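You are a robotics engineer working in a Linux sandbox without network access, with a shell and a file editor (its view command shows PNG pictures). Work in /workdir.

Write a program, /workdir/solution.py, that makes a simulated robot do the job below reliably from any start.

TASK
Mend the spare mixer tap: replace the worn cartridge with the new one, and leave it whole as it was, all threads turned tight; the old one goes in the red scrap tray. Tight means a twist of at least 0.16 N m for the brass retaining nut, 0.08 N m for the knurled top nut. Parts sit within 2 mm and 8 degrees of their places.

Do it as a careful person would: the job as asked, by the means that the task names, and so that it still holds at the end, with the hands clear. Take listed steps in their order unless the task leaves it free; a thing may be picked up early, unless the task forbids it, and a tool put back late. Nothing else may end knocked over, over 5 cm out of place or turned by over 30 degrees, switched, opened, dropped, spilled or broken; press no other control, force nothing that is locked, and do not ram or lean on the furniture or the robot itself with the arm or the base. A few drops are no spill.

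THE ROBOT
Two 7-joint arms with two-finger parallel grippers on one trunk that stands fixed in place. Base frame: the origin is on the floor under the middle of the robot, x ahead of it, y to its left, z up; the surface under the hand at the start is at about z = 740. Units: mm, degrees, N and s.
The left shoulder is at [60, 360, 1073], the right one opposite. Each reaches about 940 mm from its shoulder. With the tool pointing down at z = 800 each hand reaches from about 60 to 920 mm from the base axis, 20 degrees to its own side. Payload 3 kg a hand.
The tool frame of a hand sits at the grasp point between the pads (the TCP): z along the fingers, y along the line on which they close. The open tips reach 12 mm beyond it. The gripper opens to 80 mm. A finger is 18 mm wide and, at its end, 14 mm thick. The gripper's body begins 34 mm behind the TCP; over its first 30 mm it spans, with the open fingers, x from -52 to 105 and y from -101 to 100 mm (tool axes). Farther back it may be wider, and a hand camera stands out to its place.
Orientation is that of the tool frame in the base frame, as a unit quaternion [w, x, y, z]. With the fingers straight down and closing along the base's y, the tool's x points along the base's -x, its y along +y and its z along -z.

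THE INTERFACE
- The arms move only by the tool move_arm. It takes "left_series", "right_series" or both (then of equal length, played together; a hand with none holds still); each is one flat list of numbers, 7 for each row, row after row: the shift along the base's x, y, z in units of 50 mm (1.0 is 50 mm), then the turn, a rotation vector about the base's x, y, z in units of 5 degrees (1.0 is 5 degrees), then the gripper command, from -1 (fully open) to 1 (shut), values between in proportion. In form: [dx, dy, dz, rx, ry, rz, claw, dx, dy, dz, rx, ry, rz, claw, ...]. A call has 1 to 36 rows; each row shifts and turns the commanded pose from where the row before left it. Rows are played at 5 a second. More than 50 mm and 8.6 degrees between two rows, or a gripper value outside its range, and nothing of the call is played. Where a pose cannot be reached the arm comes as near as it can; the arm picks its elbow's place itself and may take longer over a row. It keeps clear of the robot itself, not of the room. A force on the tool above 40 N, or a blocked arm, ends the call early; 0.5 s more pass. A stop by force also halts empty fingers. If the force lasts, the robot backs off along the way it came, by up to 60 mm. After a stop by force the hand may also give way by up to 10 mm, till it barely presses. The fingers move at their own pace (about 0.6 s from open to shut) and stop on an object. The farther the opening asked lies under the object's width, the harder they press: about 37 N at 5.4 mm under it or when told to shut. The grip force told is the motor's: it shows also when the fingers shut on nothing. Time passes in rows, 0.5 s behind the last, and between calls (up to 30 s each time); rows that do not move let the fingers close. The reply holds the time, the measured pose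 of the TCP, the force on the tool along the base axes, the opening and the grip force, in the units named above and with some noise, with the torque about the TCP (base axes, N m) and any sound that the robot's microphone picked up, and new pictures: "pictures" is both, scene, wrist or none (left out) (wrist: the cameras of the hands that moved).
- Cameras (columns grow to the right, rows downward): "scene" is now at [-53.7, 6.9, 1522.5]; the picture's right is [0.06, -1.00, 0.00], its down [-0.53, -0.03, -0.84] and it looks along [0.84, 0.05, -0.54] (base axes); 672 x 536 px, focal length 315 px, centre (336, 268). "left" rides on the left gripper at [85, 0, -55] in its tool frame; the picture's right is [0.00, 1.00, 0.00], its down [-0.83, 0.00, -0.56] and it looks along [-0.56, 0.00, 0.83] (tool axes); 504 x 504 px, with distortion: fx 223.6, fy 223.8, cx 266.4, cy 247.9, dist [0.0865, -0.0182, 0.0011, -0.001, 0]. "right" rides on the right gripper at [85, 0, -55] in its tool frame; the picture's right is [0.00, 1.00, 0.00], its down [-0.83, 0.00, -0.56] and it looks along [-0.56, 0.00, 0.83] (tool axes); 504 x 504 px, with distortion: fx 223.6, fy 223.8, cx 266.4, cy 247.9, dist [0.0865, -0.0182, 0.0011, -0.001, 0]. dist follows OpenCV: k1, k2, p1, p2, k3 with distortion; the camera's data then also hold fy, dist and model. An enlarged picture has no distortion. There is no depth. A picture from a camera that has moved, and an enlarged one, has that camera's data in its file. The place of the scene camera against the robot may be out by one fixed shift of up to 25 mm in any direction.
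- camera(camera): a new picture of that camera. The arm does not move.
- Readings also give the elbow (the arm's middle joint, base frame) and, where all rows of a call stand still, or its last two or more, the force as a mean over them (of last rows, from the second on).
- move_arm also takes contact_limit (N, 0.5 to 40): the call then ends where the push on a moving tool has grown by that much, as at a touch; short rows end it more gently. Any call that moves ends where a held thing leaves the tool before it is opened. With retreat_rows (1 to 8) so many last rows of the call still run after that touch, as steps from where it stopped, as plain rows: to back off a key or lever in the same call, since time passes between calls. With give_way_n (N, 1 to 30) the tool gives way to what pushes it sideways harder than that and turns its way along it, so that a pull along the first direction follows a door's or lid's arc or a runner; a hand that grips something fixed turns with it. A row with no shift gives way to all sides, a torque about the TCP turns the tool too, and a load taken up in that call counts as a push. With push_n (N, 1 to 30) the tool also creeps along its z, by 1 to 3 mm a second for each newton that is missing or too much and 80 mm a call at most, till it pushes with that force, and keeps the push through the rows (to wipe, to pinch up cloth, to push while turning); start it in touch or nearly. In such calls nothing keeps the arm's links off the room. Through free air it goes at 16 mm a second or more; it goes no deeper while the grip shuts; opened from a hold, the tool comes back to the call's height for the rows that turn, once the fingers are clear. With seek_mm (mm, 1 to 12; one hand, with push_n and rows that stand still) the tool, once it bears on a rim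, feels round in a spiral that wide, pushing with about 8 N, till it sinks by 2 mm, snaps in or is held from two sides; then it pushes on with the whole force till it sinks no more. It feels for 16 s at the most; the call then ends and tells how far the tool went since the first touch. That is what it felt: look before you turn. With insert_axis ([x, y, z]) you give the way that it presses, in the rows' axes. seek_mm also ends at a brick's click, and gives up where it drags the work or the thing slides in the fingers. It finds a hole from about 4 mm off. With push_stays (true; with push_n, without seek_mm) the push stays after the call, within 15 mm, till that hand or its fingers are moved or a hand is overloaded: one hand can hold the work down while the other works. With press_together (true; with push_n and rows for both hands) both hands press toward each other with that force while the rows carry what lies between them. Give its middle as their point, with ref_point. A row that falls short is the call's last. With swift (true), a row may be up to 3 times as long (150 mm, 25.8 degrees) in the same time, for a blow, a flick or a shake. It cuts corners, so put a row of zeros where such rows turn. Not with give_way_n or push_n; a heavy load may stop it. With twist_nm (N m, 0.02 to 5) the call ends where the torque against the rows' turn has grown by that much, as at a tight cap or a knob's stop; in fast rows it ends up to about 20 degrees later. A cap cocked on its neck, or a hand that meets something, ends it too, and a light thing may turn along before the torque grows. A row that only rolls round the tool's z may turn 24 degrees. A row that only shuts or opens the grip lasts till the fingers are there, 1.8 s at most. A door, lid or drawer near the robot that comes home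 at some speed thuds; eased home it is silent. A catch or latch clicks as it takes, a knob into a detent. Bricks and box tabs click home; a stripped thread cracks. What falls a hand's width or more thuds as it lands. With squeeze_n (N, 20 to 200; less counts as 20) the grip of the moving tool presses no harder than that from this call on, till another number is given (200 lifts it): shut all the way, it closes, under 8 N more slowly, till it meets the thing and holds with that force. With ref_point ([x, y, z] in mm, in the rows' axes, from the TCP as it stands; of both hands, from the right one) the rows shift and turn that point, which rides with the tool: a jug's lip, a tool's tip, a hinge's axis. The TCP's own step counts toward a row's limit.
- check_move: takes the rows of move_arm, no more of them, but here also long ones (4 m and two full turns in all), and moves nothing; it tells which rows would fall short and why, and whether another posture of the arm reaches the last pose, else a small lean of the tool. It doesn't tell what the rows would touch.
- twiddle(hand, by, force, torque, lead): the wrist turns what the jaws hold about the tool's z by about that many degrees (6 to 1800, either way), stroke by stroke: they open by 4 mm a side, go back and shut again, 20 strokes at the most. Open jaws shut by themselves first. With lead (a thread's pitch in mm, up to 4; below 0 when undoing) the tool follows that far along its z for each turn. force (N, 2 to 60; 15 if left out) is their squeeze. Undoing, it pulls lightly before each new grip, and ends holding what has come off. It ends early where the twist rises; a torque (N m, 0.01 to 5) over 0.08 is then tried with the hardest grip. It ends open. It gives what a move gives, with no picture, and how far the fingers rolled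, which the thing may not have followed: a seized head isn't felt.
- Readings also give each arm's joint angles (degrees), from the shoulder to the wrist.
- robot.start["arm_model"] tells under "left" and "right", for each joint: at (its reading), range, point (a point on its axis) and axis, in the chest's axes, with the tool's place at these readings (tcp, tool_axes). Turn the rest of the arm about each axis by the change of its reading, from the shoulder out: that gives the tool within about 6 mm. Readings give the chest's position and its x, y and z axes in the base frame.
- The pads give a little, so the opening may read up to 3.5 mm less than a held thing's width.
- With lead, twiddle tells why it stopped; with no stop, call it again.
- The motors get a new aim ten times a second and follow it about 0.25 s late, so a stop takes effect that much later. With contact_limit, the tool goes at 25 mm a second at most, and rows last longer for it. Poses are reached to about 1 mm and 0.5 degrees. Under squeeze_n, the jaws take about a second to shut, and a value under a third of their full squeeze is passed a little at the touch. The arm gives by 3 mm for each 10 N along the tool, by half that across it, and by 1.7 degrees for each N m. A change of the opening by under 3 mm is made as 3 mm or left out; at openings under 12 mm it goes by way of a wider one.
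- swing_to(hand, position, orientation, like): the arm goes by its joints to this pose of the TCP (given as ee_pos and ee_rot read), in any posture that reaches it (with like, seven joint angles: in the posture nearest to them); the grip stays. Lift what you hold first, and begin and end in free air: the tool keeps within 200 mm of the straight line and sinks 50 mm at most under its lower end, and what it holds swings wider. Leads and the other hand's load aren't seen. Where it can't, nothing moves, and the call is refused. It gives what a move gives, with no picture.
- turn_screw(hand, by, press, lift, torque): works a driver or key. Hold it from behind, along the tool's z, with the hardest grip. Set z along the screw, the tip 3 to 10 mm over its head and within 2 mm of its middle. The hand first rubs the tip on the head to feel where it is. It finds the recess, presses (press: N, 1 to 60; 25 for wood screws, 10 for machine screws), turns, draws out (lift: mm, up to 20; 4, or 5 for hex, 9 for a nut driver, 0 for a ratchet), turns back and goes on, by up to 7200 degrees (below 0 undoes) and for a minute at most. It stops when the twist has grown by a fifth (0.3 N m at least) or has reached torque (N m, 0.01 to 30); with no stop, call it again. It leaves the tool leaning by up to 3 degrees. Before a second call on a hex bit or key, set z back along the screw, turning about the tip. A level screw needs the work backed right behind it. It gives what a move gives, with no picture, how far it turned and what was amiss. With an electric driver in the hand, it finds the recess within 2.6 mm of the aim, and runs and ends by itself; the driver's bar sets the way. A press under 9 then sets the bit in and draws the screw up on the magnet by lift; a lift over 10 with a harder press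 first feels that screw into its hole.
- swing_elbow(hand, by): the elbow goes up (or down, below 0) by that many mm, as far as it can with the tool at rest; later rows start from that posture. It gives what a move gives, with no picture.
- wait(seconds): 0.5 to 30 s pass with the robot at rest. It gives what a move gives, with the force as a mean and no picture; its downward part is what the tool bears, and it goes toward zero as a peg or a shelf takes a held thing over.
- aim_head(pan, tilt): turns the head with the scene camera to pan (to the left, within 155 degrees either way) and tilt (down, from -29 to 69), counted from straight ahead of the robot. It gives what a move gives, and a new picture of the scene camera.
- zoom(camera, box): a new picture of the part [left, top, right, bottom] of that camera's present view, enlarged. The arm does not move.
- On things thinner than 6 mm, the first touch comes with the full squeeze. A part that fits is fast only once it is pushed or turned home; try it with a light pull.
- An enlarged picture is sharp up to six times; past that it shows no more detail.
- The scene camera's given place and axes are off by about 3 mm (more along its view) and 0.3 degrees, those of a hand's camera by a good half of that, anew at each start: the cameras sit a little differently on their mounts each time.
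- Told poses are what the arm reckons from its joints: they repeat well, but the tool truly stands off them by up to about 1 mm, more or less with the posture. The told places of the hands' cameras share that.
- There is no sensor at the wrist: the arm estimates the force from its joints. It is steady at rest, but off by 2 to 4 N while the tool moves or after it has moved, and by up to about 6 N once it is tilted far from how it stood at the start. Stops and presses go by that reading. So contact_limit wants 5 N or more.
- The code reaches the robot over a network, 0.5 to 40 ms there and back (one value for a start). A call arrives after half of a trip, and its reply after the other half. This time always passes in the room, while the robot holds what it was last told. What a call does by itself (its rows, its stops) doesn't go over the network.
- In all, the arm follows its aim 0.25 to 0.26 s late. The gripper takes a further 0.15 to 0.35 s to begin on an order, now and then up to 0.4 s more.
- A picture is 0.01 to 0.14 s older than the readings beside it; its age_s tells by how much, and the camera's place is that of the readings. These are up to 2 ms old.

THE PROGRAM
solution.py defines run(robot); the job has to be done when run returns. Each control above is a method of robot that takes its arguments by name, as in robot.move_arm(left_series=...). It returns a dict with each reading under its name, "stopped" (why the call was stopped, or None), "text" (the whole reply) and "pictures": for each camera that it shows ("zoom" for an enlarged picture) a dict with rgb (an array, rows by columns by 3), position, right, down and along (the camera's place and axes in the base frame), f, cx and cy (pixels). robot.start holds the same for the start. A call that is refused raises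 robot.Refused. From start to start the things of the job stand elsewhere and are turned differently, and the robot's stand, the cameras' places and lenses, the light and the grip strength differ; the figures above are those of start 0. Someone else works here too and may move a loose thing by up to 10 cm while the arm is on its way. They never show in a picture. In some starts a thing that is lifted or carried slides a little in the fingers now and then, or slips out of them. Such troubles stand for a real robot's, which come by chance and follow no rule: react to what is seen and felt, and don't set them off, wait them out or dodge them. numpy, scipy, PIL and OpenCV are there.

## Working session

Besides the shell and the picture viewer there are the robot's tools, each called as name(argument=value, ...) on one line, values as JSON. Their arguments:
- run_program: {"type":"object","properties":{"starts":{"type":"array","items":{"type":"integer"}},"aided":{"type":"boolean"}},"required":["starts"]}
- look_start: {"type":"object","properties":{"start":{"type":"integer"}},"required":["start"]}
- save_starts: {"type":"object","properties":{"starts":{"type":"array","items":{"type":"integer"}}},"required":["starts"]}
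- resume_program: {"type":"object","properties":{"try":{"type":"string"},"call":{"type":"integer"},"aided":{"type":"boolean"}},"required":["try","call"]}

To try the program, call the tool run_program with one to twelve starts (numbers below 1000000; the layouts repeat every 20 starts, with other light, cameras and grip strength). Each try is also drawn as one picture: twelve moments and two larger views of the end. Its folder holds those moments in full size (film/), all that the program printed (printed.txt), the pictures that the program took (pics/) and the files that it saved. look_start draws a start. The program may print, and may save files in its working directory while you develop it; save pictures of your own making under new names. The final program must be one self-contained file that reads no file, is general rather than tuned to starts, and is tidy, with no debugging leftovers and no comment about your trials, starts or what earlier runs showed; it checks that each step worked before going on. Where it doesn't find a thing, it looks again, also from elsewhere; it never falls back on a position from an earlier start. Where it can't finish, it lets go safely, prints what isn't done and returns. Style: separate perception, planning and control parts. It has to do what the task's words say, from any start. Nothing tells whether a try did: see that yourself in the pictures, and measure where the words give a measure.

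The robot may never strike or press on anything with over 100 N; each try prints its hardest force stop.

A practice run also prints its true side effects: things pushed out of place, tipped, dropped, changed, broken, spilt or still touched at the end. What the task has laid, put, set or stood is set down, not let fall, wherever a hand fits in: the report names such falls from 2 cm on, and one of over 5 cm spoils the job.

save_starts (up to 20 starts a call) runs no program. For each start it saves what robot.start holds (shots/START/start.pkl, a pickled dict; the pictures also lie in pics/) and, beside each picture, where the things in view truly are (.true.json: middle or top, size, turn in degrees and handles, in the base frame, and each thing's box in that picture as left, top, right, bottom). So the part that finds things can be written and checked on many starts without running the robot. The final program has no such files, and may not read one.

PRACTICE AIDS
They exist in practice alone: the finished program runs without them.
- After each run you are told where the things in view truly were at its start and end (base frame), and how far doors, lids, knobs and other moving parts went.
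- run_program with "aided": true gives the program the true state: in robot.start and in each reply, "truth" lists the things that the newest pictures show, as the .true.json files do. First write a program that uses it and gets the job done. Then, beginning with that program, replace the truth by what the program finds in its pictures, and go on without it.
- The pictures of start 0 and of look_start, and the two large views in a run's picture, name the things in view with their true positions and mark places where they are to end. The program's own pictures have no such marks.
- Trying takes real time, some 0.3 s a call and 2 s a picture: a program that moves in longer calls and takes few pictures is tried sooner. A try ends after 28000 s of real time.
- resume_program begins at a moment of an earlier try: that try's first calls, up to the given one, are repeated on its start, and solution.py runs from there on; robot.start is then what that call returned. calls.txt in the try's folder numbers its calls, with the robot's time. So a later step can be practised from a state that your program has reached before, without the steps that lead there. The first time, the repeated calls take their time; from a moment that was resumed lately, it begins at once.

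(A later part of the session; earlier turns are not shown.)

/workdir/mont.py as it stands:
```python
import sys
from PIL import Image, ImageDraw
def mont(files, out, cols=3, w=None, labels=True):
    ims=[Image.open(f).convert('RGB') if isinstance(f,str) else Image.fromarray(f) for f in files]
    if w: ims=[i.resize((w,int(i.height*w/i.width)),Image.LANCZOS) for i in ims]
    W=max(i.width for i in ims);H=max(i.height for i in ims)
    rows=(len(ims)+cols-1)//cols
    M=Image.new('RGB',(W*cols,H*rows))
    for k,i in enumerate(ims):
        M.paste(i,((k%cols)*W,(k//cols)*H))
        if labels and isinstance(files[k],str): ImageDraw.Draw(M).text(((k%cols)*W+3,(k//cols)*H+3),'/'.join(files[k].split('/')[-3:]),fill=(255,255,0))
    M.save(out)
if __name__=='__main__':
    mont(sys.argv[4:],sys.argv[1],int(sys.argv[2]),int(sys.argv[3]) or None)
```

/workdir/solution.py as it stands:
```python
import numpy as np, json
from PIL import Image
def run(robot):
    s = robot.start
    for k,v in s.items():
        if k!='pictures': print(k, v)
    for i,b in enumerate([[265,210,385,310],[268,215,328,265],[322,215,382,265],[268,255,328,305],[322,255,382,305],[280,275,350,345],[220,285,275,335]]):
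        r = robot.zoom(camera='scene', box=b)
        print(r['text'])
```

View /workdir/tmp/m.png

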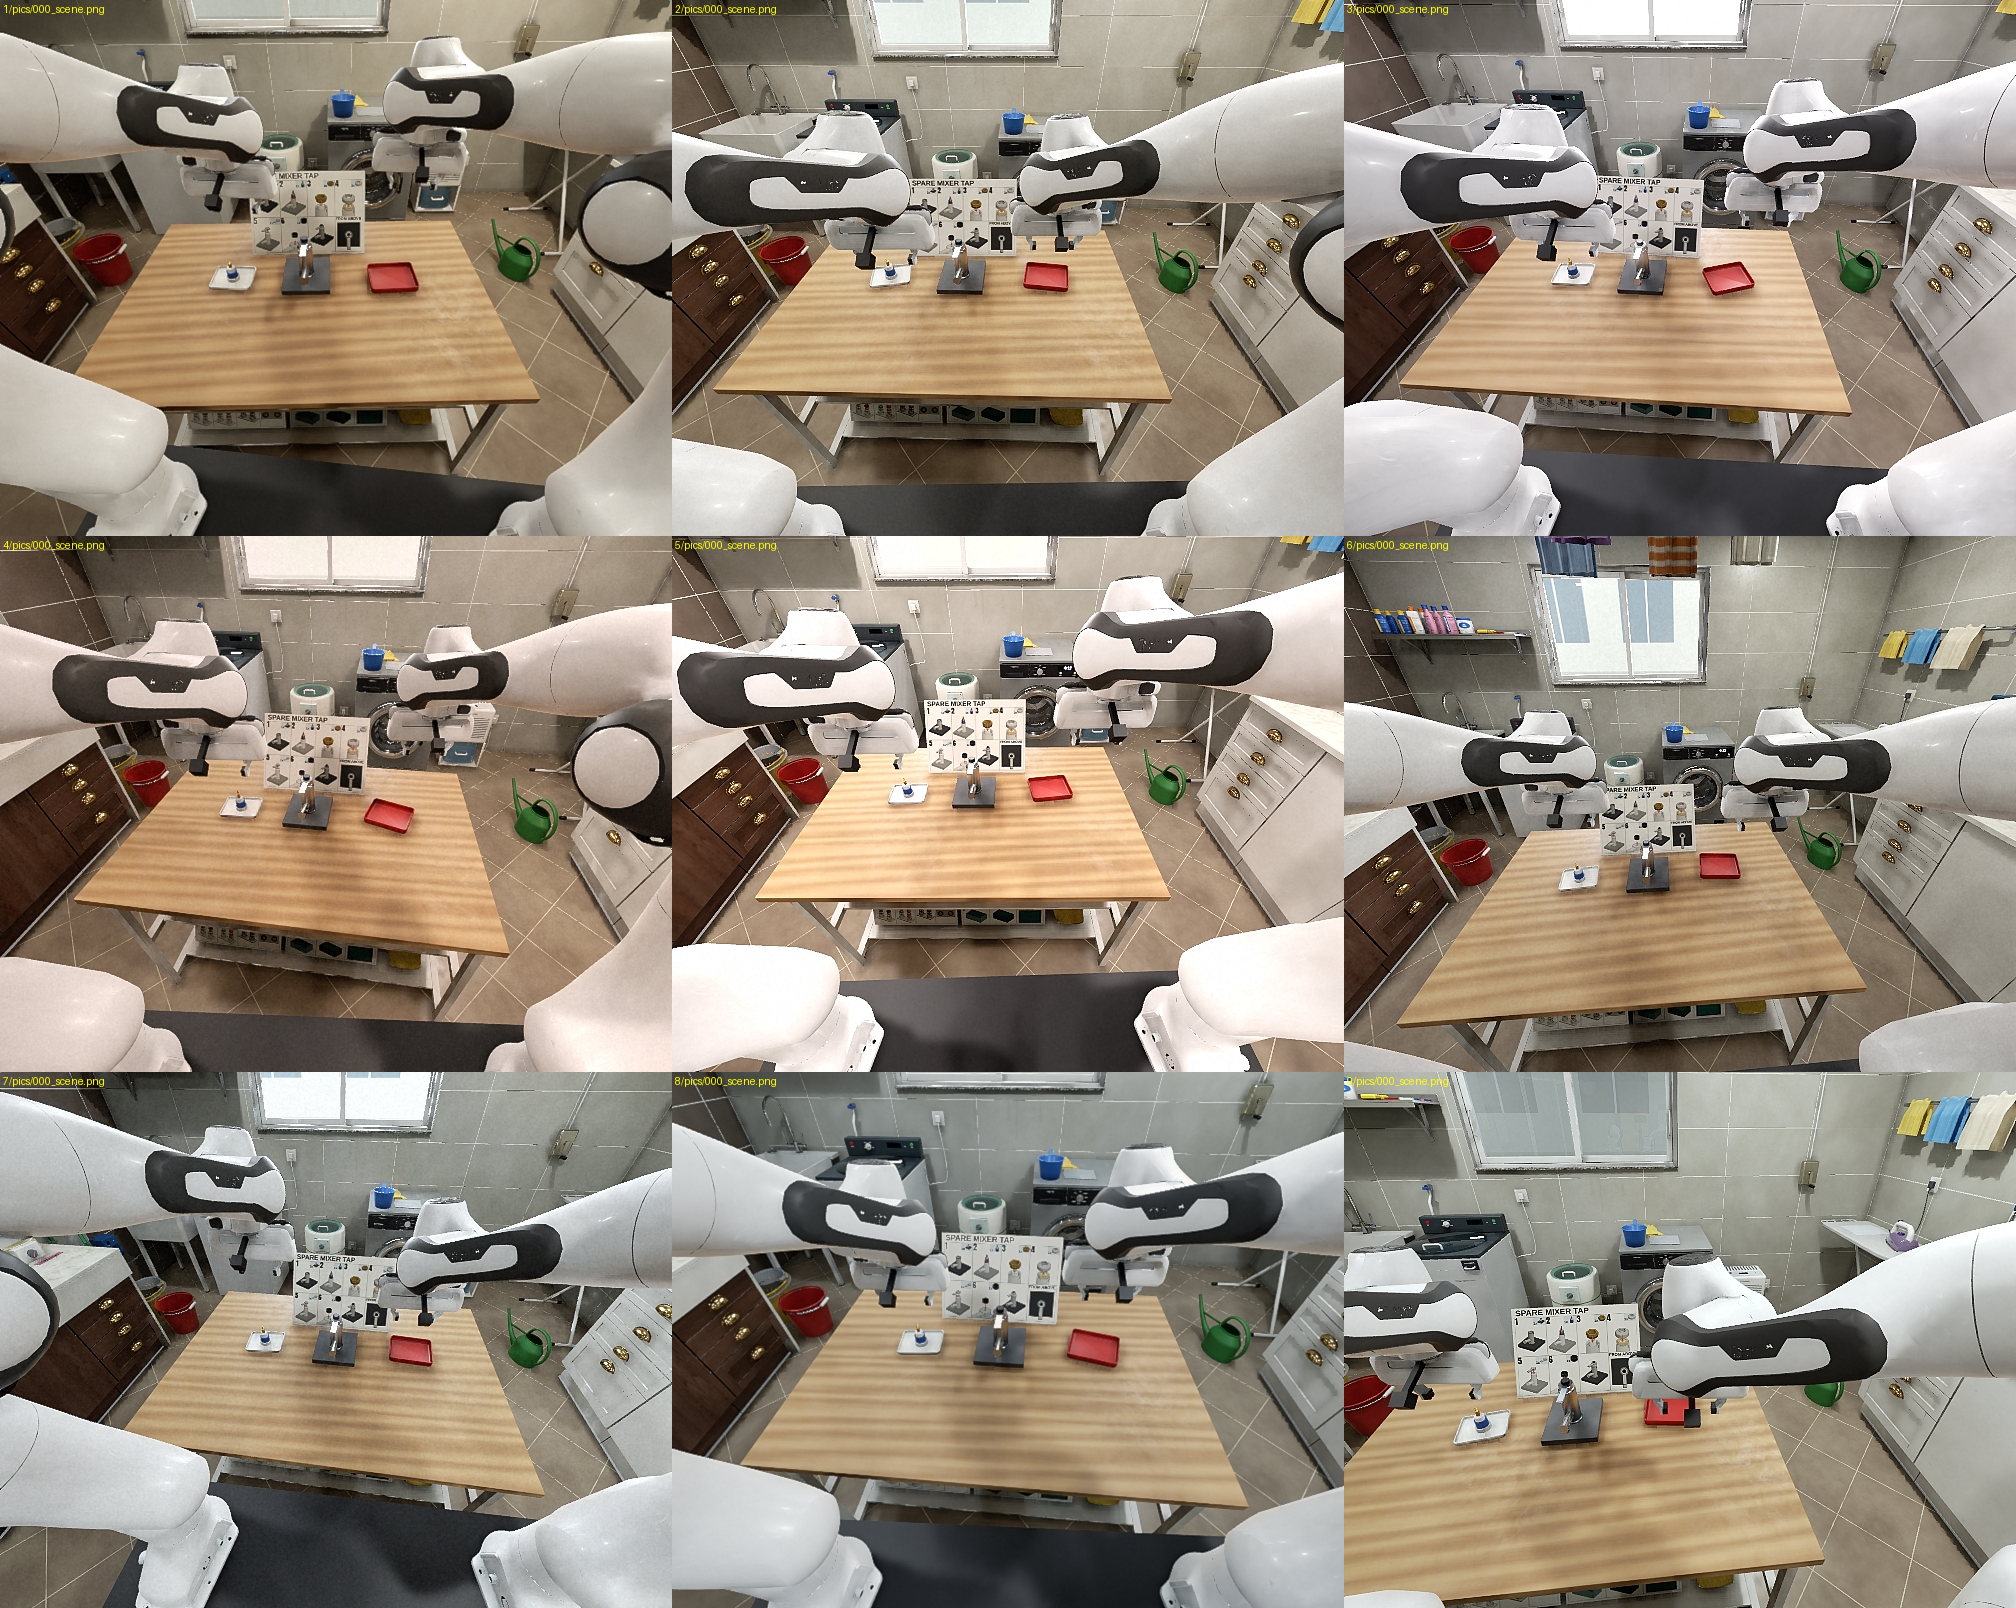

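View /workdir/tmp/m2.png

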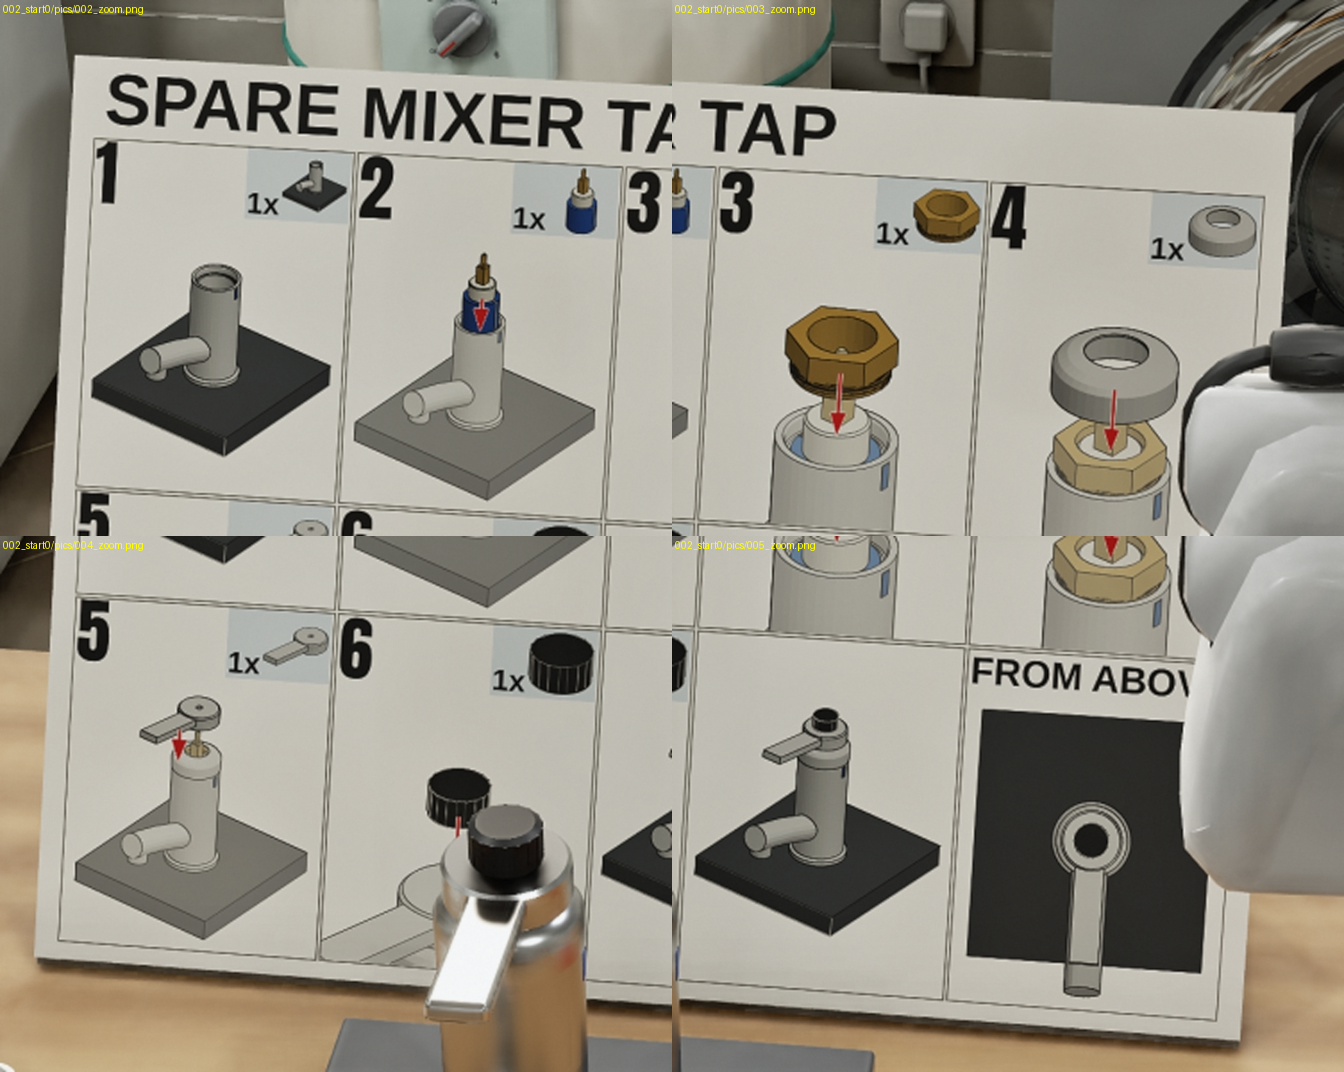

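```bash
cd /workdir; mkdir -p dev; cat > dev/lib0.py <<'EOF'
import numpy as np, json, pickle, time
import cv2
from scipy.spatial.transform import Rotation as Rot
np.set_printoptions(precision=2, suppress=True, linewidth=160)
DOWN = Rot.from_quat([0,1,0,0])
def down(yaw=0, pitch=0):
    return Rot.from_euler('z',yaw,degrees=True)*Rot.from_euler('y',pitch,degrees=True)*DOWN
class Arm:
    def __init__(s, robot, side):
        s.r=robot; s.side=side; s.last=robot.start
        w=robot.start[side+'_width']
        s.claw = 1 if robot.start[side+'_grip_force']>3 else 1-w/40
    @property
    def p(s): return np.array(s.last[s.side+'_ee_pos'],float)
    @property
    def R(s):
        q=s.last[s.side+'_ee_rot']; return Rot.from_quat([q[1],q[2],q[3],q[0]])
    @property
    def yaw(s): return (s.R*DOWN.inv()).as_euler('zyx',degrees=True)[0]
    def show(s, tag=''):
        r=s.last; k=s.side
        e=(s.R*DOWN.inv()).as_euler('zyx',degrees=True)
        extra=[l for l in r['text'].split('\n') if not l.startswith(('left_','right_','clock','chest','head pan'))]
        print(tag,'t',r['clock'],'p',s.p,'e',e,'F',r[k+'_ft_force'],'T',r[k+'_torque'],'w',r[k+'_width'],'g',r[k+'_grip_force'],'stop',r['stopped'],extra)
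    def rows(s, rows, **kw):
        s.last=s.r.move_arm(**{s.side+'_series':[float(x) for r in rows for x in r]},**kw); return s.last
    def go(s, p=None, R=None, width=None, step=45, astep=8, hold=0, tag='go', **kw):
        if width is not None: s.claw=1-width/40
        d=np.zeros(3) if p is None else np.array(p,float)-s.p
        rv=np.zeros(3) if R is None else (R*s.R.inv()).as_rotvec(degrees=True)
        n=int(max(1,np.ceil(np.linalg.norm(d)/step),np.ceil(np.linalg.norm(rv)/astep)))
        rows=[list(d/n/50)+list(rv/n/5)+[s.claw]]*n+[[0]*6+[s.claw]]*hold
        for i in range(0,len(rows),36):
            s.rows(rows[i:i+36],**kw)
            if s.last['stopped']: break
        s.show(tag); return s.last
    def grip(s,width,n=2,**kw):
        s.claw=1-width/40
        s.rows([[0]*6+[s.claw]]*n,**kw); s.show('grip')
    def call(s,name,**kw):
        s.last=getattr(s.r,name)(**kw); s.show(name); return s.last
    def campose(s):
        R=s.R.as_matrix()
        c=s.r.start['pictures'].get(s.side) if s.r.start.get('pictures') else None
        return s.p+R@[85,0,-55], R@[0,1,0], R@[-.827,0,-.5624], R@[-.5624,0,.827]
    def zoom(s, P, half=40):
        o,r,d,a=s.campose(); v=np.array(P)-o
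        x,y=v@r/(v@a),v@d/(v@a); r2=x*x+y*y; k=1+.0865*r2-.0182*r2*r2
        u,w=266.4+223.6*x*k,247.9+223.6*y*k
        h=half*223.6/(v@a)
        box=[int(max(0,u-h)),int(max(0,w-h)),int(min(504,u+h)),int(min(504,w+h))]
        z=s.r.zoom(camera=s.side,box=box); print('zoom',box,z['text'])
        return z
def truth(r):
    return {t['name']:t for t in r.get('truth',[])}
def ptruth(r):
    for t in r.get('truth',[]): print('   ',t['name'],t.get('centre',t.get('top')),t.get('size'),t.get('yaw'),t.get('tilt'),t.get('foot_top_z'))
EOF
cat > dev/t1.py <<'EOF'
def run(robot):
    T=truth(robot.start); L=Arm(robot,'left')
    n=np.array(T['knurled top nut']['centre']); c=np.array(T['new cartridge']['centre'])
    L.go(c+[0,0,110],down(0)); print(L.last['left_joint angles'])
    robot.camera(camera='left'); z=L.zoom(c,60)
    print({k:(v if k!='rgb' else v.shape) for k,v in z['pictures']['zoom'].items()}); print(z.keys())
    L.go(c+[-60,0,50],down(0,-30)); z=L.zoom(c,50)
    L.go(n+[-100,100,80],down(0))
    L.go(n+[-80,0,10],down(0,-35)); robot.camera(camera='left'); z=L.zoom(n-[0,0,20],50)
    L.go(n+[-40,0,60],down(0))
    L.go(n+[0,0,40],down(0)); print(L.last['left_joint angles'])
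    robot.camera(camera='left'); z=L.zoom(n,40)
    print(robot.check_move(left_series=[0,0,.4,0,0,0,-1]*6)['text'])
    r=robot.check_move(left_series=[0.04,0,0,0,0,0,-1]*8); print(r)
    print(robot.check_move(left_series=[0,0,0,0,0,6,-1]*8)['text'])
    print(robot.check_move(left_series=[0,0,0,0,0,-6,-1]*8)['text'])
    robot.camera(camera='scene')
EOF
cat dev/lib0.py dev/t1.py > solution.py
```

```text
(no output)
```

run_program(starts=[0], aided=true)

```text
start 0: the program ran to its end; ended at 10 s after 18 calls; force stops 0; side effects: none; picture: runs/003_start0/film.png
truly, at the start (base frame, mm): spare mixer tap middle [813.0, 119.0, 803.0], turned -93.0 degrees; new cartridge middle [839.0, 378.0, 785.0], turned -93.0 degrees; tap lever middle [792.0, 120.0, 897.0], turned -93.0 degrees; dome cover middle [824.0, 118.0, 877.0], turned -93.0 degrees; knurled top nut middle [824.0, 118.0, 907.0], turned -93.0 degrees; red scrap tray top [823.0, -185.0, 743.0], turned -68.0 degrees
truly, at the end (base frame, mm): spare mixer tap middle [813.0, 119.0, 803.0], turned -93.0 degrees; new cartridge middle [839.0, 378.0, 785.0], turned -93.0 degrees; tap lever middle [792.0, 120.0, 897.0], turned -93.0 degrees; dome cover middle [824.0, 118.0, 877.0], turned -93.0 degrees; knurled top nut middle [824.0, 118.0, 907.0], turned -93.0 degrees; red scrap tray top [823.0, -185.0, 743.0], turned -68.0 degrees; leaflet middle [1048.0, 106.0, 872.0], turned -93.0 degrees; spares tray middle [839.0, 378.0, 748.0], turned -93.0 degrees; scrap tray middle [823.0, -185.0, 752.0], turned -68.0 degrees
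.0]"]
go t 9.7 p [823.5 117.9 946. ] e [0.   0.   0.11] F [0.4, 0.0, -1.1] T [0.13, -0.07, 0.31] w 80.0 g 0.1 stop None ["left joints allow a turn about the tool's z of: [230.0, -100.0]"]
[17.0, 64.6, 1.8, 34.7, -1.8, 80.8, 18.0]
zoom [195, 208, 337, 350] 3.58 times; it has an f, cx and cy of its own
left hand would fall short: row 2, 4, 5, 6 (row 2: the arm is stretched; short by 11.0 mm and 0.0 degrees; no clear posture reaches the last pose from here; it does with the tool turned by [0.0, -30.0, 0.0] degrees about the base axes)
{'stopped': None, 'text': 'left hand would fall short: row 3, 5 (row 3: the arm is stretched; short by 4.0 mm and 0.0 degrees; no clear posture reaches the last pose from here; it does with the tool turned by [0.0, -30.0, 0.0] degrees about the base axes)', 'left hand would fall short': 'row 3, 5 (row 3: the arm is stretched; short by 4.0 mm and 0.0 degrees; no clear posture reaches the last pose from here; it does with the tool turned by [0.0, -30.0, 0.0] degrees about the base axes)', 'truth': [{'name': 'spare mixer tap', 'centre': [813.0, 119.0, 803.0], 'size': [160.0, 192.0, 128.0], 'yaw': -93.0, 'tilt': 0, 'foot_top_z': [739.0, 867.0]}, {'name': 'new cartridge', 'centre': [839.0, 378.0, 785.0], 'size': [35.0, 35.0, 82.0], 'yaw': -93.0, 'tilt': 0, 'foot_top_z': [744.0, 826.0]}, {'name': 'tap lever', 'centre': [792.0, 120.0, 897.0], 'size': [42.0, 106.0, 23.0], 'yaw': -93.0, 'tilt': 2, 'foot_top_z': [884.0, 910.0]}, {'name': 'dome cover', 'centre': [824.0, 118.0, 877.0], 'size': [49.0, 49.0, 18.0], 'yaw': -93.0, 'tilt': 0, 'foot_top_z': [868.0, 886.0]}, {'name': 'knurled top nut', 'centre': [824.0, 118.0, 907.0], 'size': [23.0, 23.0, 14.0], 'yaw': -93.0, 'tilt': 0, 'foot_top_z': [900.0, 914.0]}, {'name': 'red scrap tray', 'top': [823.0, -185.0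, 743.0], 'size': [150.0, 120.0], 'yaw': -68.0}, {'name': 'leaflet', 'centre': [1048.0, 106.0, 872.0], 'size': [420.0, 193.0, 265.0], 'yaw': -93.0, 'tilt': 0, 'foot_top_z': [739.0, 1005.0]}, {'name': 'spares tray', 'centre': [839.0, 378.0, 748.0], 'size': [140.0, 110.0, 18.0], 'yaw': -93.0, 'tilt': 0, 'foot_top_z': [739.0, 757.0]}, {'name': 'scrap tray', 'centre': [823.0, -185.0, 752.0], 'size': [160.0, 130.0, 25.0], 'yaw': -68.0, 'tilt': 0, 'foot_top_z': [739.0, 764.0]}], 'pictures': {}}
left hand would fall short: row 4, 5, 6, 7, 8 (row 4: joint 7 at its end (1 is at the shoulder); short by 2.0 mm and 6.0 degrees; another posture of the arm reaches the last pose)
every row is in reach
```

```bash
cd /workdir; head -c 3500 runs/003_start0/printed.txt; ls runs/003_start0/pics/*.png; cat runs/003_start0/calls.txt | cut -c1-200; python3 mont.py tmp/m.png 4 0 $(ls runs/003_start0/pics/*.png | grep -v 000_ | grep -v scene)
```

```text
go t 2.3 p [838.8 377.2 894.3] e [ 0.    0.23 -0.11] F [-0.4, -0.2, -0.6] T [-0.01, -0.19, 0.19] w 80.0 g 0.1 stop None ["left joints allow a turn about the tool's z of: [220.0, -130.0]"]
[-1.4, 55.5, 0.2, 58.7, -0.1, 66.0, -1.2]
zoom [194, 148, 340, 294] 3.48 times; it has an f, cx and cy of its own
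{'position': array([753.4, 377.4, 948.9]), 'right': array([-0.,  1.,  0.]), 'down': array([ 0.83, -0.  ,  0.56]), 'along': array([ 0.56,  0.  , -0.83]), 'f': 779.2, 'cx': 249.6, 'cy': 343.4, 'age_s': 0.101, 'rgb': (504, 504, 3)}
dict_keys(['stopped', 'text', '3.48 times; it has an f, cx and cy of its own', 'truth', 'pictures'])
go t 3.7 p [779.1 378.2 835.7] e [  0.16 -30.27   0.16] F [-0.1, -0.2, 0.2] T [-0.07, 0.02, 0.41] w 80.0 g 0.0 stop None ["left joints allow a turn about the tool's z of: [260.0, -170.0]"]
zoom [199, 207, 331, 339] 3.85 times; it has an f, cx and cy of its own
go t 5.4 p [723.2 217.8 987.4] e [0.   0.   0.11] F [-1.0, 0.2, -1.2] T [-0.07, -0.07, 0.29] w 80.0 g 0.1 stop None ["left joints allow a turn about the tool's z of: [250.0, -130.0]"]
go t 7.1 p [745.1 117.4 916.5] e [ -0.36 -35.02   0.01] F [-0.1, 0.4, -0.3] T [-0.14, -0.14, 0.35] w 80.0 g 0.1 stop None ["left joints allow a turn about the tool's z of: [280.0, -140.0]"]
zoom [204, 235, 330, 361] 4.03 times; it has an f, cx and cy of its own
go t 8.6 p [783.8 118.5 967.2] e [ 0.    0.11 -0.34] F [-0.4, -1.1, -0.9] T [0.0, -0.2, 0.09] w 80.0 g 0.0 stop None ["left joints allow a turn about the tool's z of: [240.0, -110.0]"]
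go t 9.7 p [823.5 117.9 946. ] e [0.   0.   0.11] F [0.4, 0.0, -1.1] T [0.13, -0.07, 0.31] w 80.0 g 0.1 stop None ["left joints allow a turn about the tool's z of: [230.0, -100.0]"]
[17.0, 64.6, 1.8, 34.7, -1.8, 80.8, 18.0]
zoom [195, 208, 337, 350] 3.58 times; it has an f, cx and cy of its own
left hand would fall short: row 2, 4, 5, 6 (row 2: the arm is stretched; short by 11.0 mm and 0.0 degrees; no clear posture reaches the last pose from here; it does with the tool turned by [0.0, -30.0, 0.0] degrees about the base axes)
{'stopped': None, 'text': 'left hand would fall short: row 3, 5 (row 3: the arm is stretched; short by 4.0 mm and 0.0 degrees; no clear posture reaches the last pose from here; it does with the tool turned by [0.0, -30.0, 0.0] degrees about the base axes)', 'left hand would fall short': 'row 3, 5 (row 3: the arm is stretched; short by 4.0 mm and 0.0 degrees; no clear posture reaches the last pose from here; it does with the tool turned by [0.0, -30.0, 0.0] degrees about the base axes)', 'truth': [{'name': 'spare mixer tap', 'centre': [813.0, 119.0, 803.0], 'size': [160.0, 192.0, 128.0], 'yaw': -93.0, 'tilt': 0, 'foot_top_z': [739.0, 867.0]}, {'name': 'new cartridge', 'centre': [839.0, 378.0, 785.0], 'size': [35.0, 35.0, 82.0], 'yaw': -93.0, 'tilt': 0, 'foot_top_z': [744.0, 826.0]}, {'name': 'tap lever', 'centre': [792.0, 120.0, 897.0], 'size': [42.0, 106.0, 23.0], 'yaw': -93.0, 'tilt': 2, 'foot_top_z': [884.0, 910.0]}, {'name': 'dome cover', 'centre': [824.0, 118.0, 877.0], 'size': [49.0, 49.0, 18.0], 'yaw': -93.0, 'tilt': 0, 'foot_top_z': [868.0, 886.0]}, {'name': 'knurled top nut', 'centre': [824.0, 118.0, 907.0], 'size': [23.0, 23.0, 14.0], 'yaw': -93.0, 'tilt': 0, 'foot_top_z': [900.0, 914.0]}, {'name': 'red scrap tray', 'top': [823.0, -185.0, 743.0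], 'size': [150.0, 120.0], 'yaw': -68.0}, {'name': 'leaflet', 'centre': [1048.0, 106.0, 872.0], 'size': [420.0, 193.0, 265.0], 'yaw': -93.0, 'tilt': 0, 'foot_top_z': [739.runs/003_start0/pics/000_left.png
runs/003_start0/pics/000_right.png
runs/003_start0/pics/000_scene.png
runs/003_start0/pics/002_left.png
runs/003_start0/pics/003_zoom.png
runs/003_start0/pics/005_zoom.png
runs/003_start0/pics/009_left.png
runs/003_start0/pics/010_zoom.png
runs/003_start0/pics/013_left.png
runs/003_start0/pics/014_zoom.png
runs/003_start0/pics/019_scene.png
1 2.3 s move_arm
2 2.3 s camera
3 2.3 s zoom
4 3.7 s move_arm
5 3.7 s zoom
6 5.4 s move_arm
7 7.1 s move_arm
8 7.1 s camera
9 7.1 s zoom
10 8.6 s move_arm
11 9.7 s move_arm
12 9.7 s camera
13 9.8 s zoom
14 9.8 s check_move
15 9.8 s check_move
16 9.8 s check_move
17 9.8 s check_move
18 9.8 s camera
```

View /workdir/tmp/m.png

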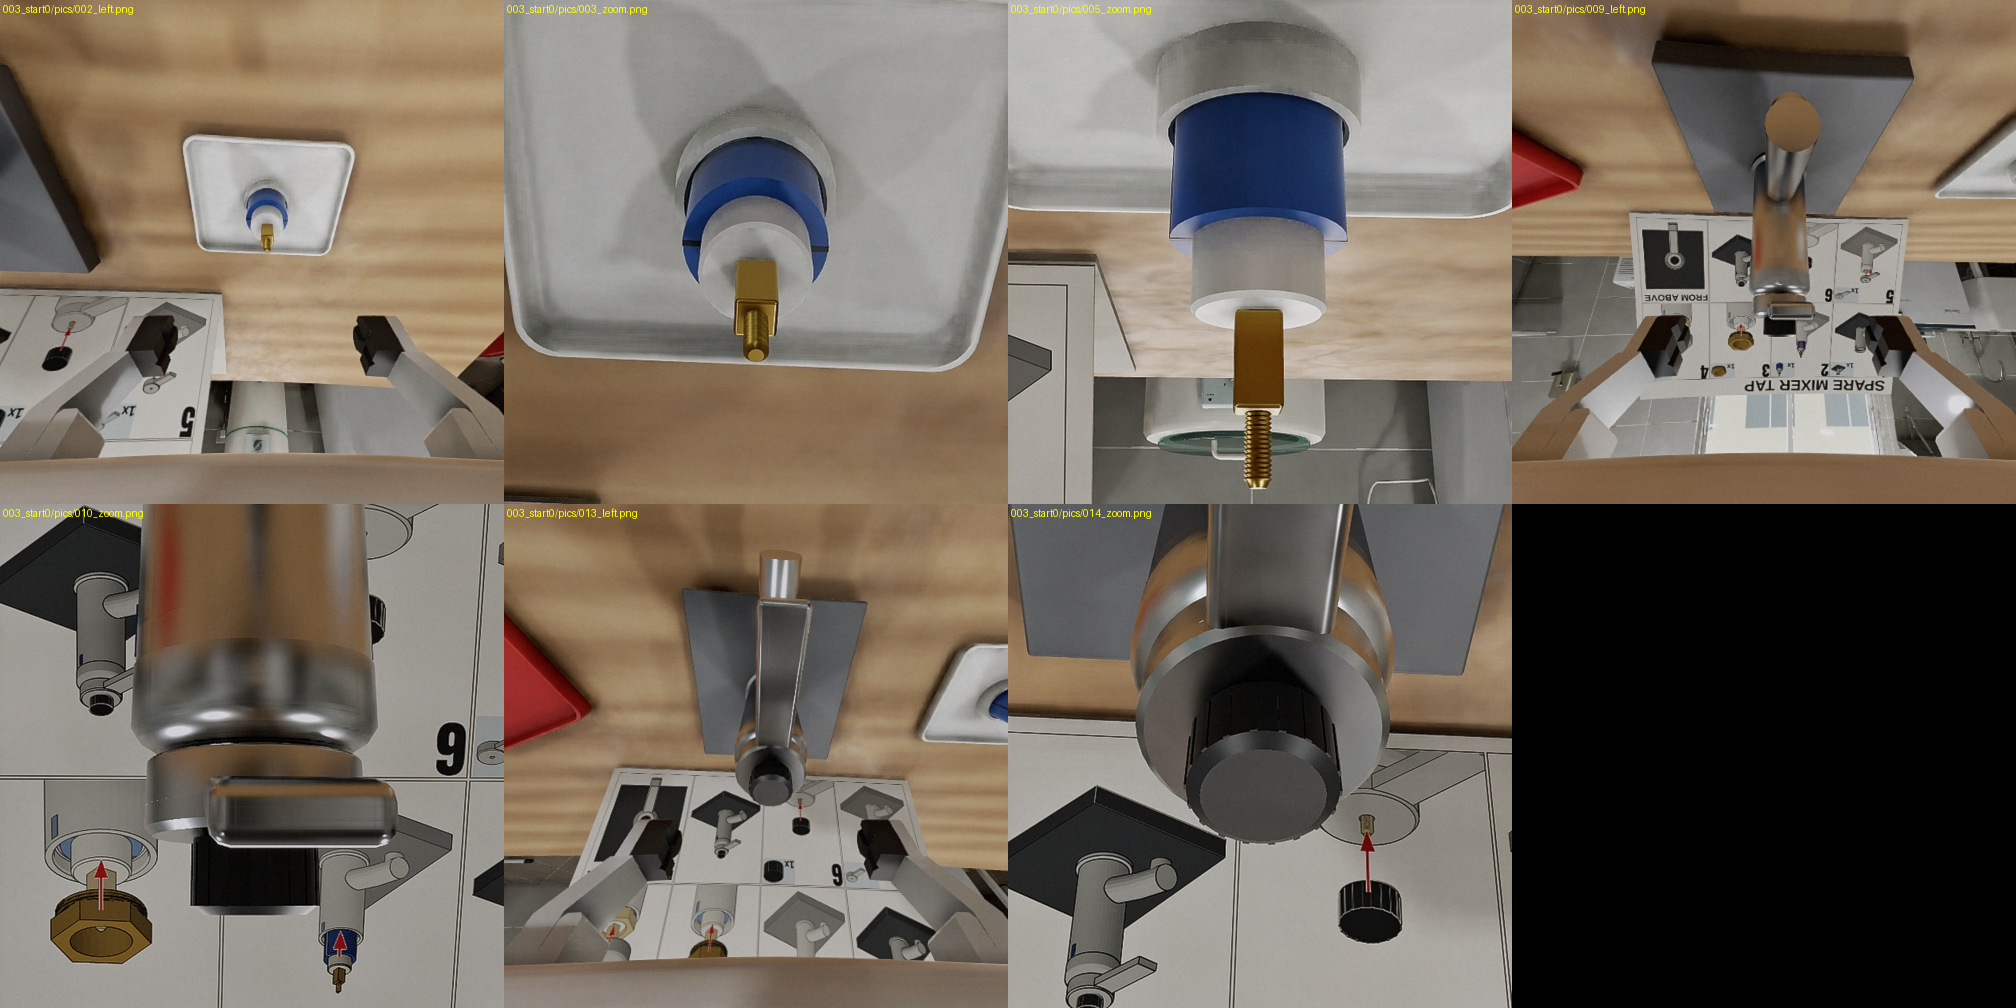

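```bash
cd /workdir; cat > dev/t1.py <<'EOF'
def run(robot):
    T=truth(robot.start); L=Arm(robot,'left')
    n=np.array(T['knurled top nut']['centre']); z0=T['spare mixer tap']['foot_top_z'][0]
    # table touch, open and shut
    L.go([620,300,z0+30],down(0)); L.go([620,300,z0+30],down(0),hold=2)
    L.go([620,300,z0+5],step=1,contact_limit=6)
    L.call('wait',seconds=.5)
    L.go([620,300,z0+30],width=20,hold=3)
    L.go([620,300,z0+5],step=1,contact_limit=6)
    L.call('wait',seconds=.5)
    L.go([620,300,z0+220],width=45)
    L.go(n+[-30,0,45],down(0))
    L.go(n+[0,0,30],down(0))
    L.go(n+[0,0,8],down(0),step=10,hold=2)
    L.go(n+[0,0,8],down(0),step=10,hold=2)
    L.zoom(n,30)
    L.grip(0,4,squeeze_n=20)
    L.call('wait',seconds=.5)
    ptruth(L.zoom(n,30))
    r=L.call('twiddle',hand='left',by=-360,force=20,lead=-1.0); print(r.keys())
    ptruth(L.zoom(n,30))
    r=L.call('twiddle',hand='left',by=-720,force=20,lead=-1.0)
    ptruth(L.zoom(n,30))
EOF
cat dev/lib0.py dev/t1.py > solution.py
```

```text
(no output)
```

run_program(starts=[0], aided=true)

```text
start 0: the program ran to its end; ended at 128 s after 20 calls; force stops 0; side effects: none; picture: runs/004_start0/film.png
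truly, at the start (base frame, mm): spare mixer tap middle [813.0, 119.0, 803.0], turned -93.0 degrees; new cartridge middle [839.0, 378.0, 785.0], turned -93.0 degrees; tap lever middle [792.0, 120.0, 897.0], turned -93.0 degrees; dome cover middle [824.0, 118.0, 877.0], turned -93.0 degrees; knurled top nut middle [824.0, 118.0, 907.0], turned -93.0 degrees; red scrap tray top [823.0, -185.0, 743.0], turned -68.0 degrees
truly, at the end (base frame, mm): spare mixer tap middle [813.0, 119.0, 803.0], turned -93.0 degrees; new cartridge middle [839.0, 378.0, 785.0], turned -93.0 degrees; tap lever middle [792.0, 121.0, 896.0], turned -94.0 degrees; dome cover middle [824.0, 118.0, 877.0], turned -93.0 degrees; knurled top nut middle [824.0, 118.0, 909.0], turned -107.0 degrees; red scrap tray top [823.0, -185.0, 743.0], turned -68.0 degrees; leaflet middle [1048.0, 106.0, 872.0], turned -93.0 degrees; spares tray middle [839.0, 378.0, 748.0], turned -93.0 degrees; scrap tray middle [823.0, -185.0, 752.0], turned -68.0 degrees
, 110.0, 18.0] -93.0 0 [739.0, 757.0]
    scrap tray [823.0, -185.0, 752.0] [160.0, 130.0, 25.0] -68.0 0 [739.0, 764.0]
twiddle t 66.7 p [824.4 118.4 915.2] e [0.11 0.23 0.11] F [-0.5, -0.7, -1.4] T [0.07, -0.07, 0.25] w 36.3 g 0.0 stop None ['fingers rolled: -360.0', 'strokes: 4']
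dict_keys(['stopped', 'text', 'clock', 'left_ee_pos', 'left_ee_rot', 'left_ft_force', 'left_mean force', 'left_torque', 'left_width', 'left_grip_force', 'left_joint angles', 'left_elbow', 'right_ee_pos', 'right_ee_rot', 'right_ft_force', 'right_mean force', 'right_torque', 'right_width', 'right_grip_force', 'right_joint angles', 'right_elbow', 'chest position', 'chest axes', 'head pan, tilt', 'fingers rolled', 'strokes', 'truth', 'pictures'])
zoom [198, 258, 332, 392] 3.79 times; it has an f, cx and cy of its own
    spare mixer tap [813.0, 119.0, 803.0] [160.0, 192.0, 128.0] -93.0 0 [739.0, 867.0]
    new cartridge [839.0, 378.0, 785.0] [35.0, 35.0, 82.0] -93.0 0 [744.0, 826.0]
    tap lever [792.0, 120.0, 896.0] [42.0, 106.0, 23.0] -93.0 3 [882.0, 911.0]
    dome cover [824.0, 118.0, 877.0] [49.0, 49.0, 18.0] -93.0 0 [868.0, 886.0]
    knurled top nut [824.0, 118.0, 908.0] [23.0, 23.0, 14.0] -106.0 0 [901.0, 915.0]
    red scrap tray [823.0, -185.0, 743.0] [150.0, 120.0] -68.0 None None
    leaflet [1048.0, 106.0, 872.0] [420.0, 193.0, 265.0] -93.0 0 [739.0, 1005.0]
    spares tray [839.0, 378.0, 748.0] [140.0, 110.0, 18.0] -93.0 0 [739.0, 757.0]
    scrap tray [823.0, -185.0, 752.0] [160.0, 130.0, 25.0] -68.0 0 [739.0, 764.0]
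twiddle t 128.4 p [824.4 118.4 917. ] e [-0.23  0.   -0.23] F [0.3, 0.5, -0.6] T [-0.07, -0.13, 0.32] w 35.3 g 0.0 stop None ['fingers rolled: -720.0', 'strokes: 5']
zoom [199, 256, 331, 388] 3.85 times; it has an f, cx and cy of its own
    spare mixer tap [813.0, 119.0, 803.0] [160.0, 192.0, 128.0] -93.0 0 [739.0, 867.0]
    new cartridge [839.0, 378.0, 785.0] [35.0, 35.0, 82.0] -93.0 0 [744.0, 826.0]
    tap lever [792.0, 121.0, 896.0] [42.0, 106.0, 23.0] -94.0 5 [879.0, 912.0]
    dome cover [824.0, 118.0, 877.0] [49.0, 49.0, 18.0] -93.0 0 [868.0, 886.0]
    knurled top nut [824.0, 118.0, 909.0] [23.0, 23.0, 14.0] -107.0 0 [903.0, 916.0]
    red scrap tray [823.0, -185.0, 743.0] [150.0, 120.0] -68.0 None None
    leaflet [1048.0, 106.0, 872.0] [420.0, 193.0, 265.0] -93.0 0 [739.0, 1005.0]
    spares tray [839.0, 378.0, 748.0] [140.0, 110.0, 18.0] -93.0 0 [739.0, 757.0]
    scrap tray [823.0, -185.0, 752.0] [160.0, 130.0, 25.0] -68.0 0 [739.0, 764.0]
```

```bash
cd /workdir; grep -v '^    ' runs/004_start0/printed.txt | cut -c1-260 | head -20; cat runs/004_start0/calls.txt | tr '\n' ';'; python3 mont.py tmp/m.png 4 0 $(ls runs/004_start0/pics/*.png | grep -v 000_ | grep -v scene)
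```

```text
go t 2.1 p [620.3 299.8 769.9] e [ 0.    0.11 -0.  ] F [-0.7, -0.3, 0.2] T [-0.04, -0.15, 0.32] w 80.0 g 0.1 stop None ["left joints allow a turn about the tool's z of: [250.0, -150.0]"]
go t 3.3 p [619.9 299.9 768.8] e [ 0.  0. -0.] F [-0.7, -1.5, 0.0] T [0.11, -0.21, 0.36] w 80.0 g 0.1 stop None ["left joints allow a turn about the tool's z of: [250.0, -150.0]"]
go t 7.8 p [620.2 299.5 752. ] e [ 0.  0. -0.] F [-0.3, 1.1, -0.2] T [-0.14, -0.05, 0.34] w 80.0 g 0.1 stop stopped in row 20 (left hand): the force on the tool changed by as much as was asked; the commanded pose now lies on the row's line, as far along as the
wait t 8.8 p [620.3 299.6 752. ] e [ 0.  0. -0.] F [-0.4, 1.1, -0.2] T [-0.14, -0.05, 0.34] w 80.0 g 0.0 stop None []
go t 10.1 p [620.  300.4 769.3] e [ 0.   -0.11 -0.  ] F [-0.3, 0.1, -0.7] T [0.07, -0.14, 0.1] w 19.5 g 0.1 stop None ["left joints allow a turn about the tool's z of: [250.0, -150.0]"]
go t 14.6 p [619.6 300.  751.9] e [ 0.   -0.11 -0.  ] F [-0.6, -0.9, -0.8] T [0.04, -0.15, 0.1] w 19.5 g 0.1 stop stopped in row 20 (left hand): the force on the tool changed by as much as was asked; the commanded pose now lies on the row's line, as far along 
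wait t 15.6 p [619.6 300.  751.9] e [ 0.   -0.11 -0.  ] F [-0.6, -0.9, -0.7] T [0.03, -0.15, 0.11] w 19.5 g 0.0 stop None []
go t 17.1 p [620.1 300.6 959.1] e [ 0.   -0.11 -0.  ] F [-0.4, 0.6, -0.9] T [-0.18, -0.12, 0.34] w 44.6 g 0.1 stop None ["left joints allow a turn about the tool's z of: [220.0, -110.0]"]
go t 18.8 p [794.4 118.2 951.7] e [0.11 0.11 0.11] F [0.6, 0.2, 0.6] T [-0.03, 0.07, 0.19] w 44.6 g 0.1 stop None ["left joints allow a turn about the tool's z of: [240.0, -110.0]"]
go t 19.7 p [823.8 117.9 937. ] e [-0.   -0.11 -0.11] F [0.2, 0.9, -0.9] T [-0.16, -0.16, 0.2] w 44.6 g 0.1 stop None ["left joints allow a turn about the tool's z of: [230.0, -100.0]"]
go t 21.3 p [824.3 118.  915.2] e [ 0.   -0.11 -0.  ] F [-0.8, 0.5, 0.3] T [-0.07, -0.17, 0.3] w 44.6 g 0.1 stop None ["left joints allow a turn about the tool's z of: [230.0, -100.0]"]
go t 22.4 p [823.8 117.9 915. ] e [ 0.   -0.11 -0.  ] F [-0.3, -0.7, 0.2] T [-0.11, -0.19, 0.32] w 44.6 g 0.1 stop None ["left joints allow a turn about the tool's z of: [230.0, -100.0]"]
zoom [199, 259, 333, 394] 3.79 times; it has an f, cx and cy of its own
grip t 24.9 p [823.6 118.3 915. ] e [ 0.11  0.34 -0.  ] F [-1.7, 2.3, -0.5] T [0.0, -0.02, 0.37] w 22.9 g 17.7 stop None ["left joints allow a turn about the tool's z of: [230.0, -100.0]"]
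wait t 25.9 p [823.6 118.3 915. ] e [ 0.11  0.34 -0.  ] F [-1.6, 2.2, -0.5] T [0.01, -0.02, 0.37] w 22.9 g 17.9 stop None []
zoom [198, 260, 332, 394] 3.79 times; it has an f, cx and cy of its own
twiddle t 66.7 p [824.4 118.4 915.2] e [0.11 0.23 0.11] F [-0.5, -0.7, -1.4] T [0.07, -0.07, 0.25] w 36.3 g 0.0 stop None ['fingers rolled: -360.0', 'strokes: 4']
dict_keys(['stopped', 'text', 'clock', 'left_ee_pos', 'left_ee_rot', 'left_ft_force', 'left_mean force', 'left_torque', 'left_width', 'left_grip_force', 'left_joint angles', 'left_elbow', 'right_ee_pos', 'right_ee_rot', 'right_ft_force', 'right_mean force', 'r
zoom [198, 258, 332, 392] 3.79 times; it has an f, cx and cy of its own
twiddle t 128.4 p [824.4 118.4 917. ] e [-0.23  0.   -0.23] F [0.3, 0.5, -0.6] T [-0.07, -0.13, 0.32] w 35.3 g 0.0 stop None ['fingers rolled: -720.0', 'strokes: 5']
1 2.1 s move_arm;2 3.3 s move_arm;3 7.8 s move_arm;4 8.8 s wait;5 10.1 s move_arm;6 14.6 s move_arm;7 15.6 s wait;8 17.1 s move_arm;9 18.8 s move_arm;10 19.7 s move_arm;11 21.3 s move_arm;12 22.4 s move_arm;13 22.4 s zoom;14 24.9 s move_arm;15 25.9 s wait;16 25.9 s zoom;17 66.7 s twiddle;18 66.8 s zoom;19 128.4 s twiddle;20 128.4 s zoom;
```

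View /workdir/tmp/m.png

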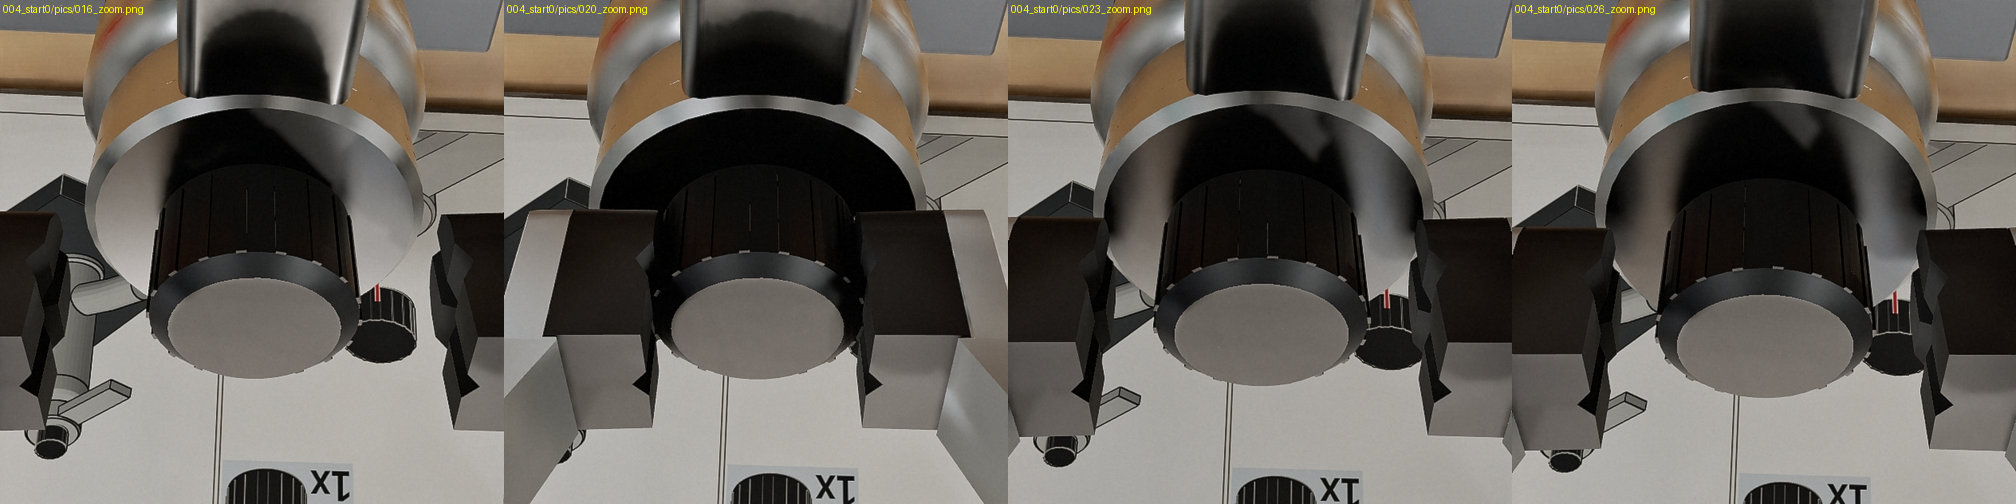

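```bash
cd /workdir; grep 'stopped in row' runs/004_start0/printed.txt | head -1; cat >> dev/lib0.py <<'EOF'
def pt(r,*names):
    for t in r.get('truth',[]):
        if any(n in t['name'] for n in names): print('   ',t['name'],t.get('centre',t.get('top')),t.get('size'),t.get('yaw'),t.get('tilt'),t.get('foot_top_z'))
def roll(A,deg,dz=0,pre=[],post=[],step=23.5,**kw):
    n=int(np.ceil(abs(deg)/step))
    A.rows(pre+[[0,0,dz/50/n,0,0,deg/n/5,A.claw]]*n+post,**kw); A.show('roll %d'%deg)
EOF
sed -i "s/if not l.startswith(('left_','right_','clock','chest','head pan'))/if not l.startswith(('left_','right_','clock','chest','head pan','left joints','right joints'))/" dev/lib0.py
cat > dev/t1.py <<'EOF'
def run(robot):
    L=Arm(robot,'left'); n=np.array([824,118,907.]); z0=739
    L.claw=1-34/40
    t=time.time()
    for i in range(8):
        roll(L,-210 if i==0 else -300)
        L.grip(0,1,squeeze_n=20)
        try: roll(L,300,0.67)
        except robot.Refused as e:
            print(e); roll(L,300)
        L.rows([[0,0,2/50,0,0,0,1]]); L.show('pull')
        f=L.last['left_ft_force'][2]
        pt(L.zoom(n,30),'nut','lever')
        if f>-2.5: break
        L.rows([[0,0,-2/50,0,0,0,1]]); L.show('back')
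        L.grip(34,1)
        print('wall',time.time()-t)
EOF
cat dev/lib0.py dev/t1.py > solution.py
```

```text
go t 7.8 p [620.2 299.5 752. ] e [ 0.  0. -0.] F [-0.3, 1.1, -0.2] T [-0.14, -0.05, 0.34] w 80.0 g 0.1 stop stopped in row 20 (left hand): the force on the tool changed by as much as was asked; the commanded pose now lies on the row's line, as far along as the tool got ["left joints allow a turn about the tool's z of: [260.0, -150.0]", "stopped in row 20 (left hand): the force on the tool changed by as much as was asked; the commanded pose now lies on the row's line, as far along as the tool got"]
```

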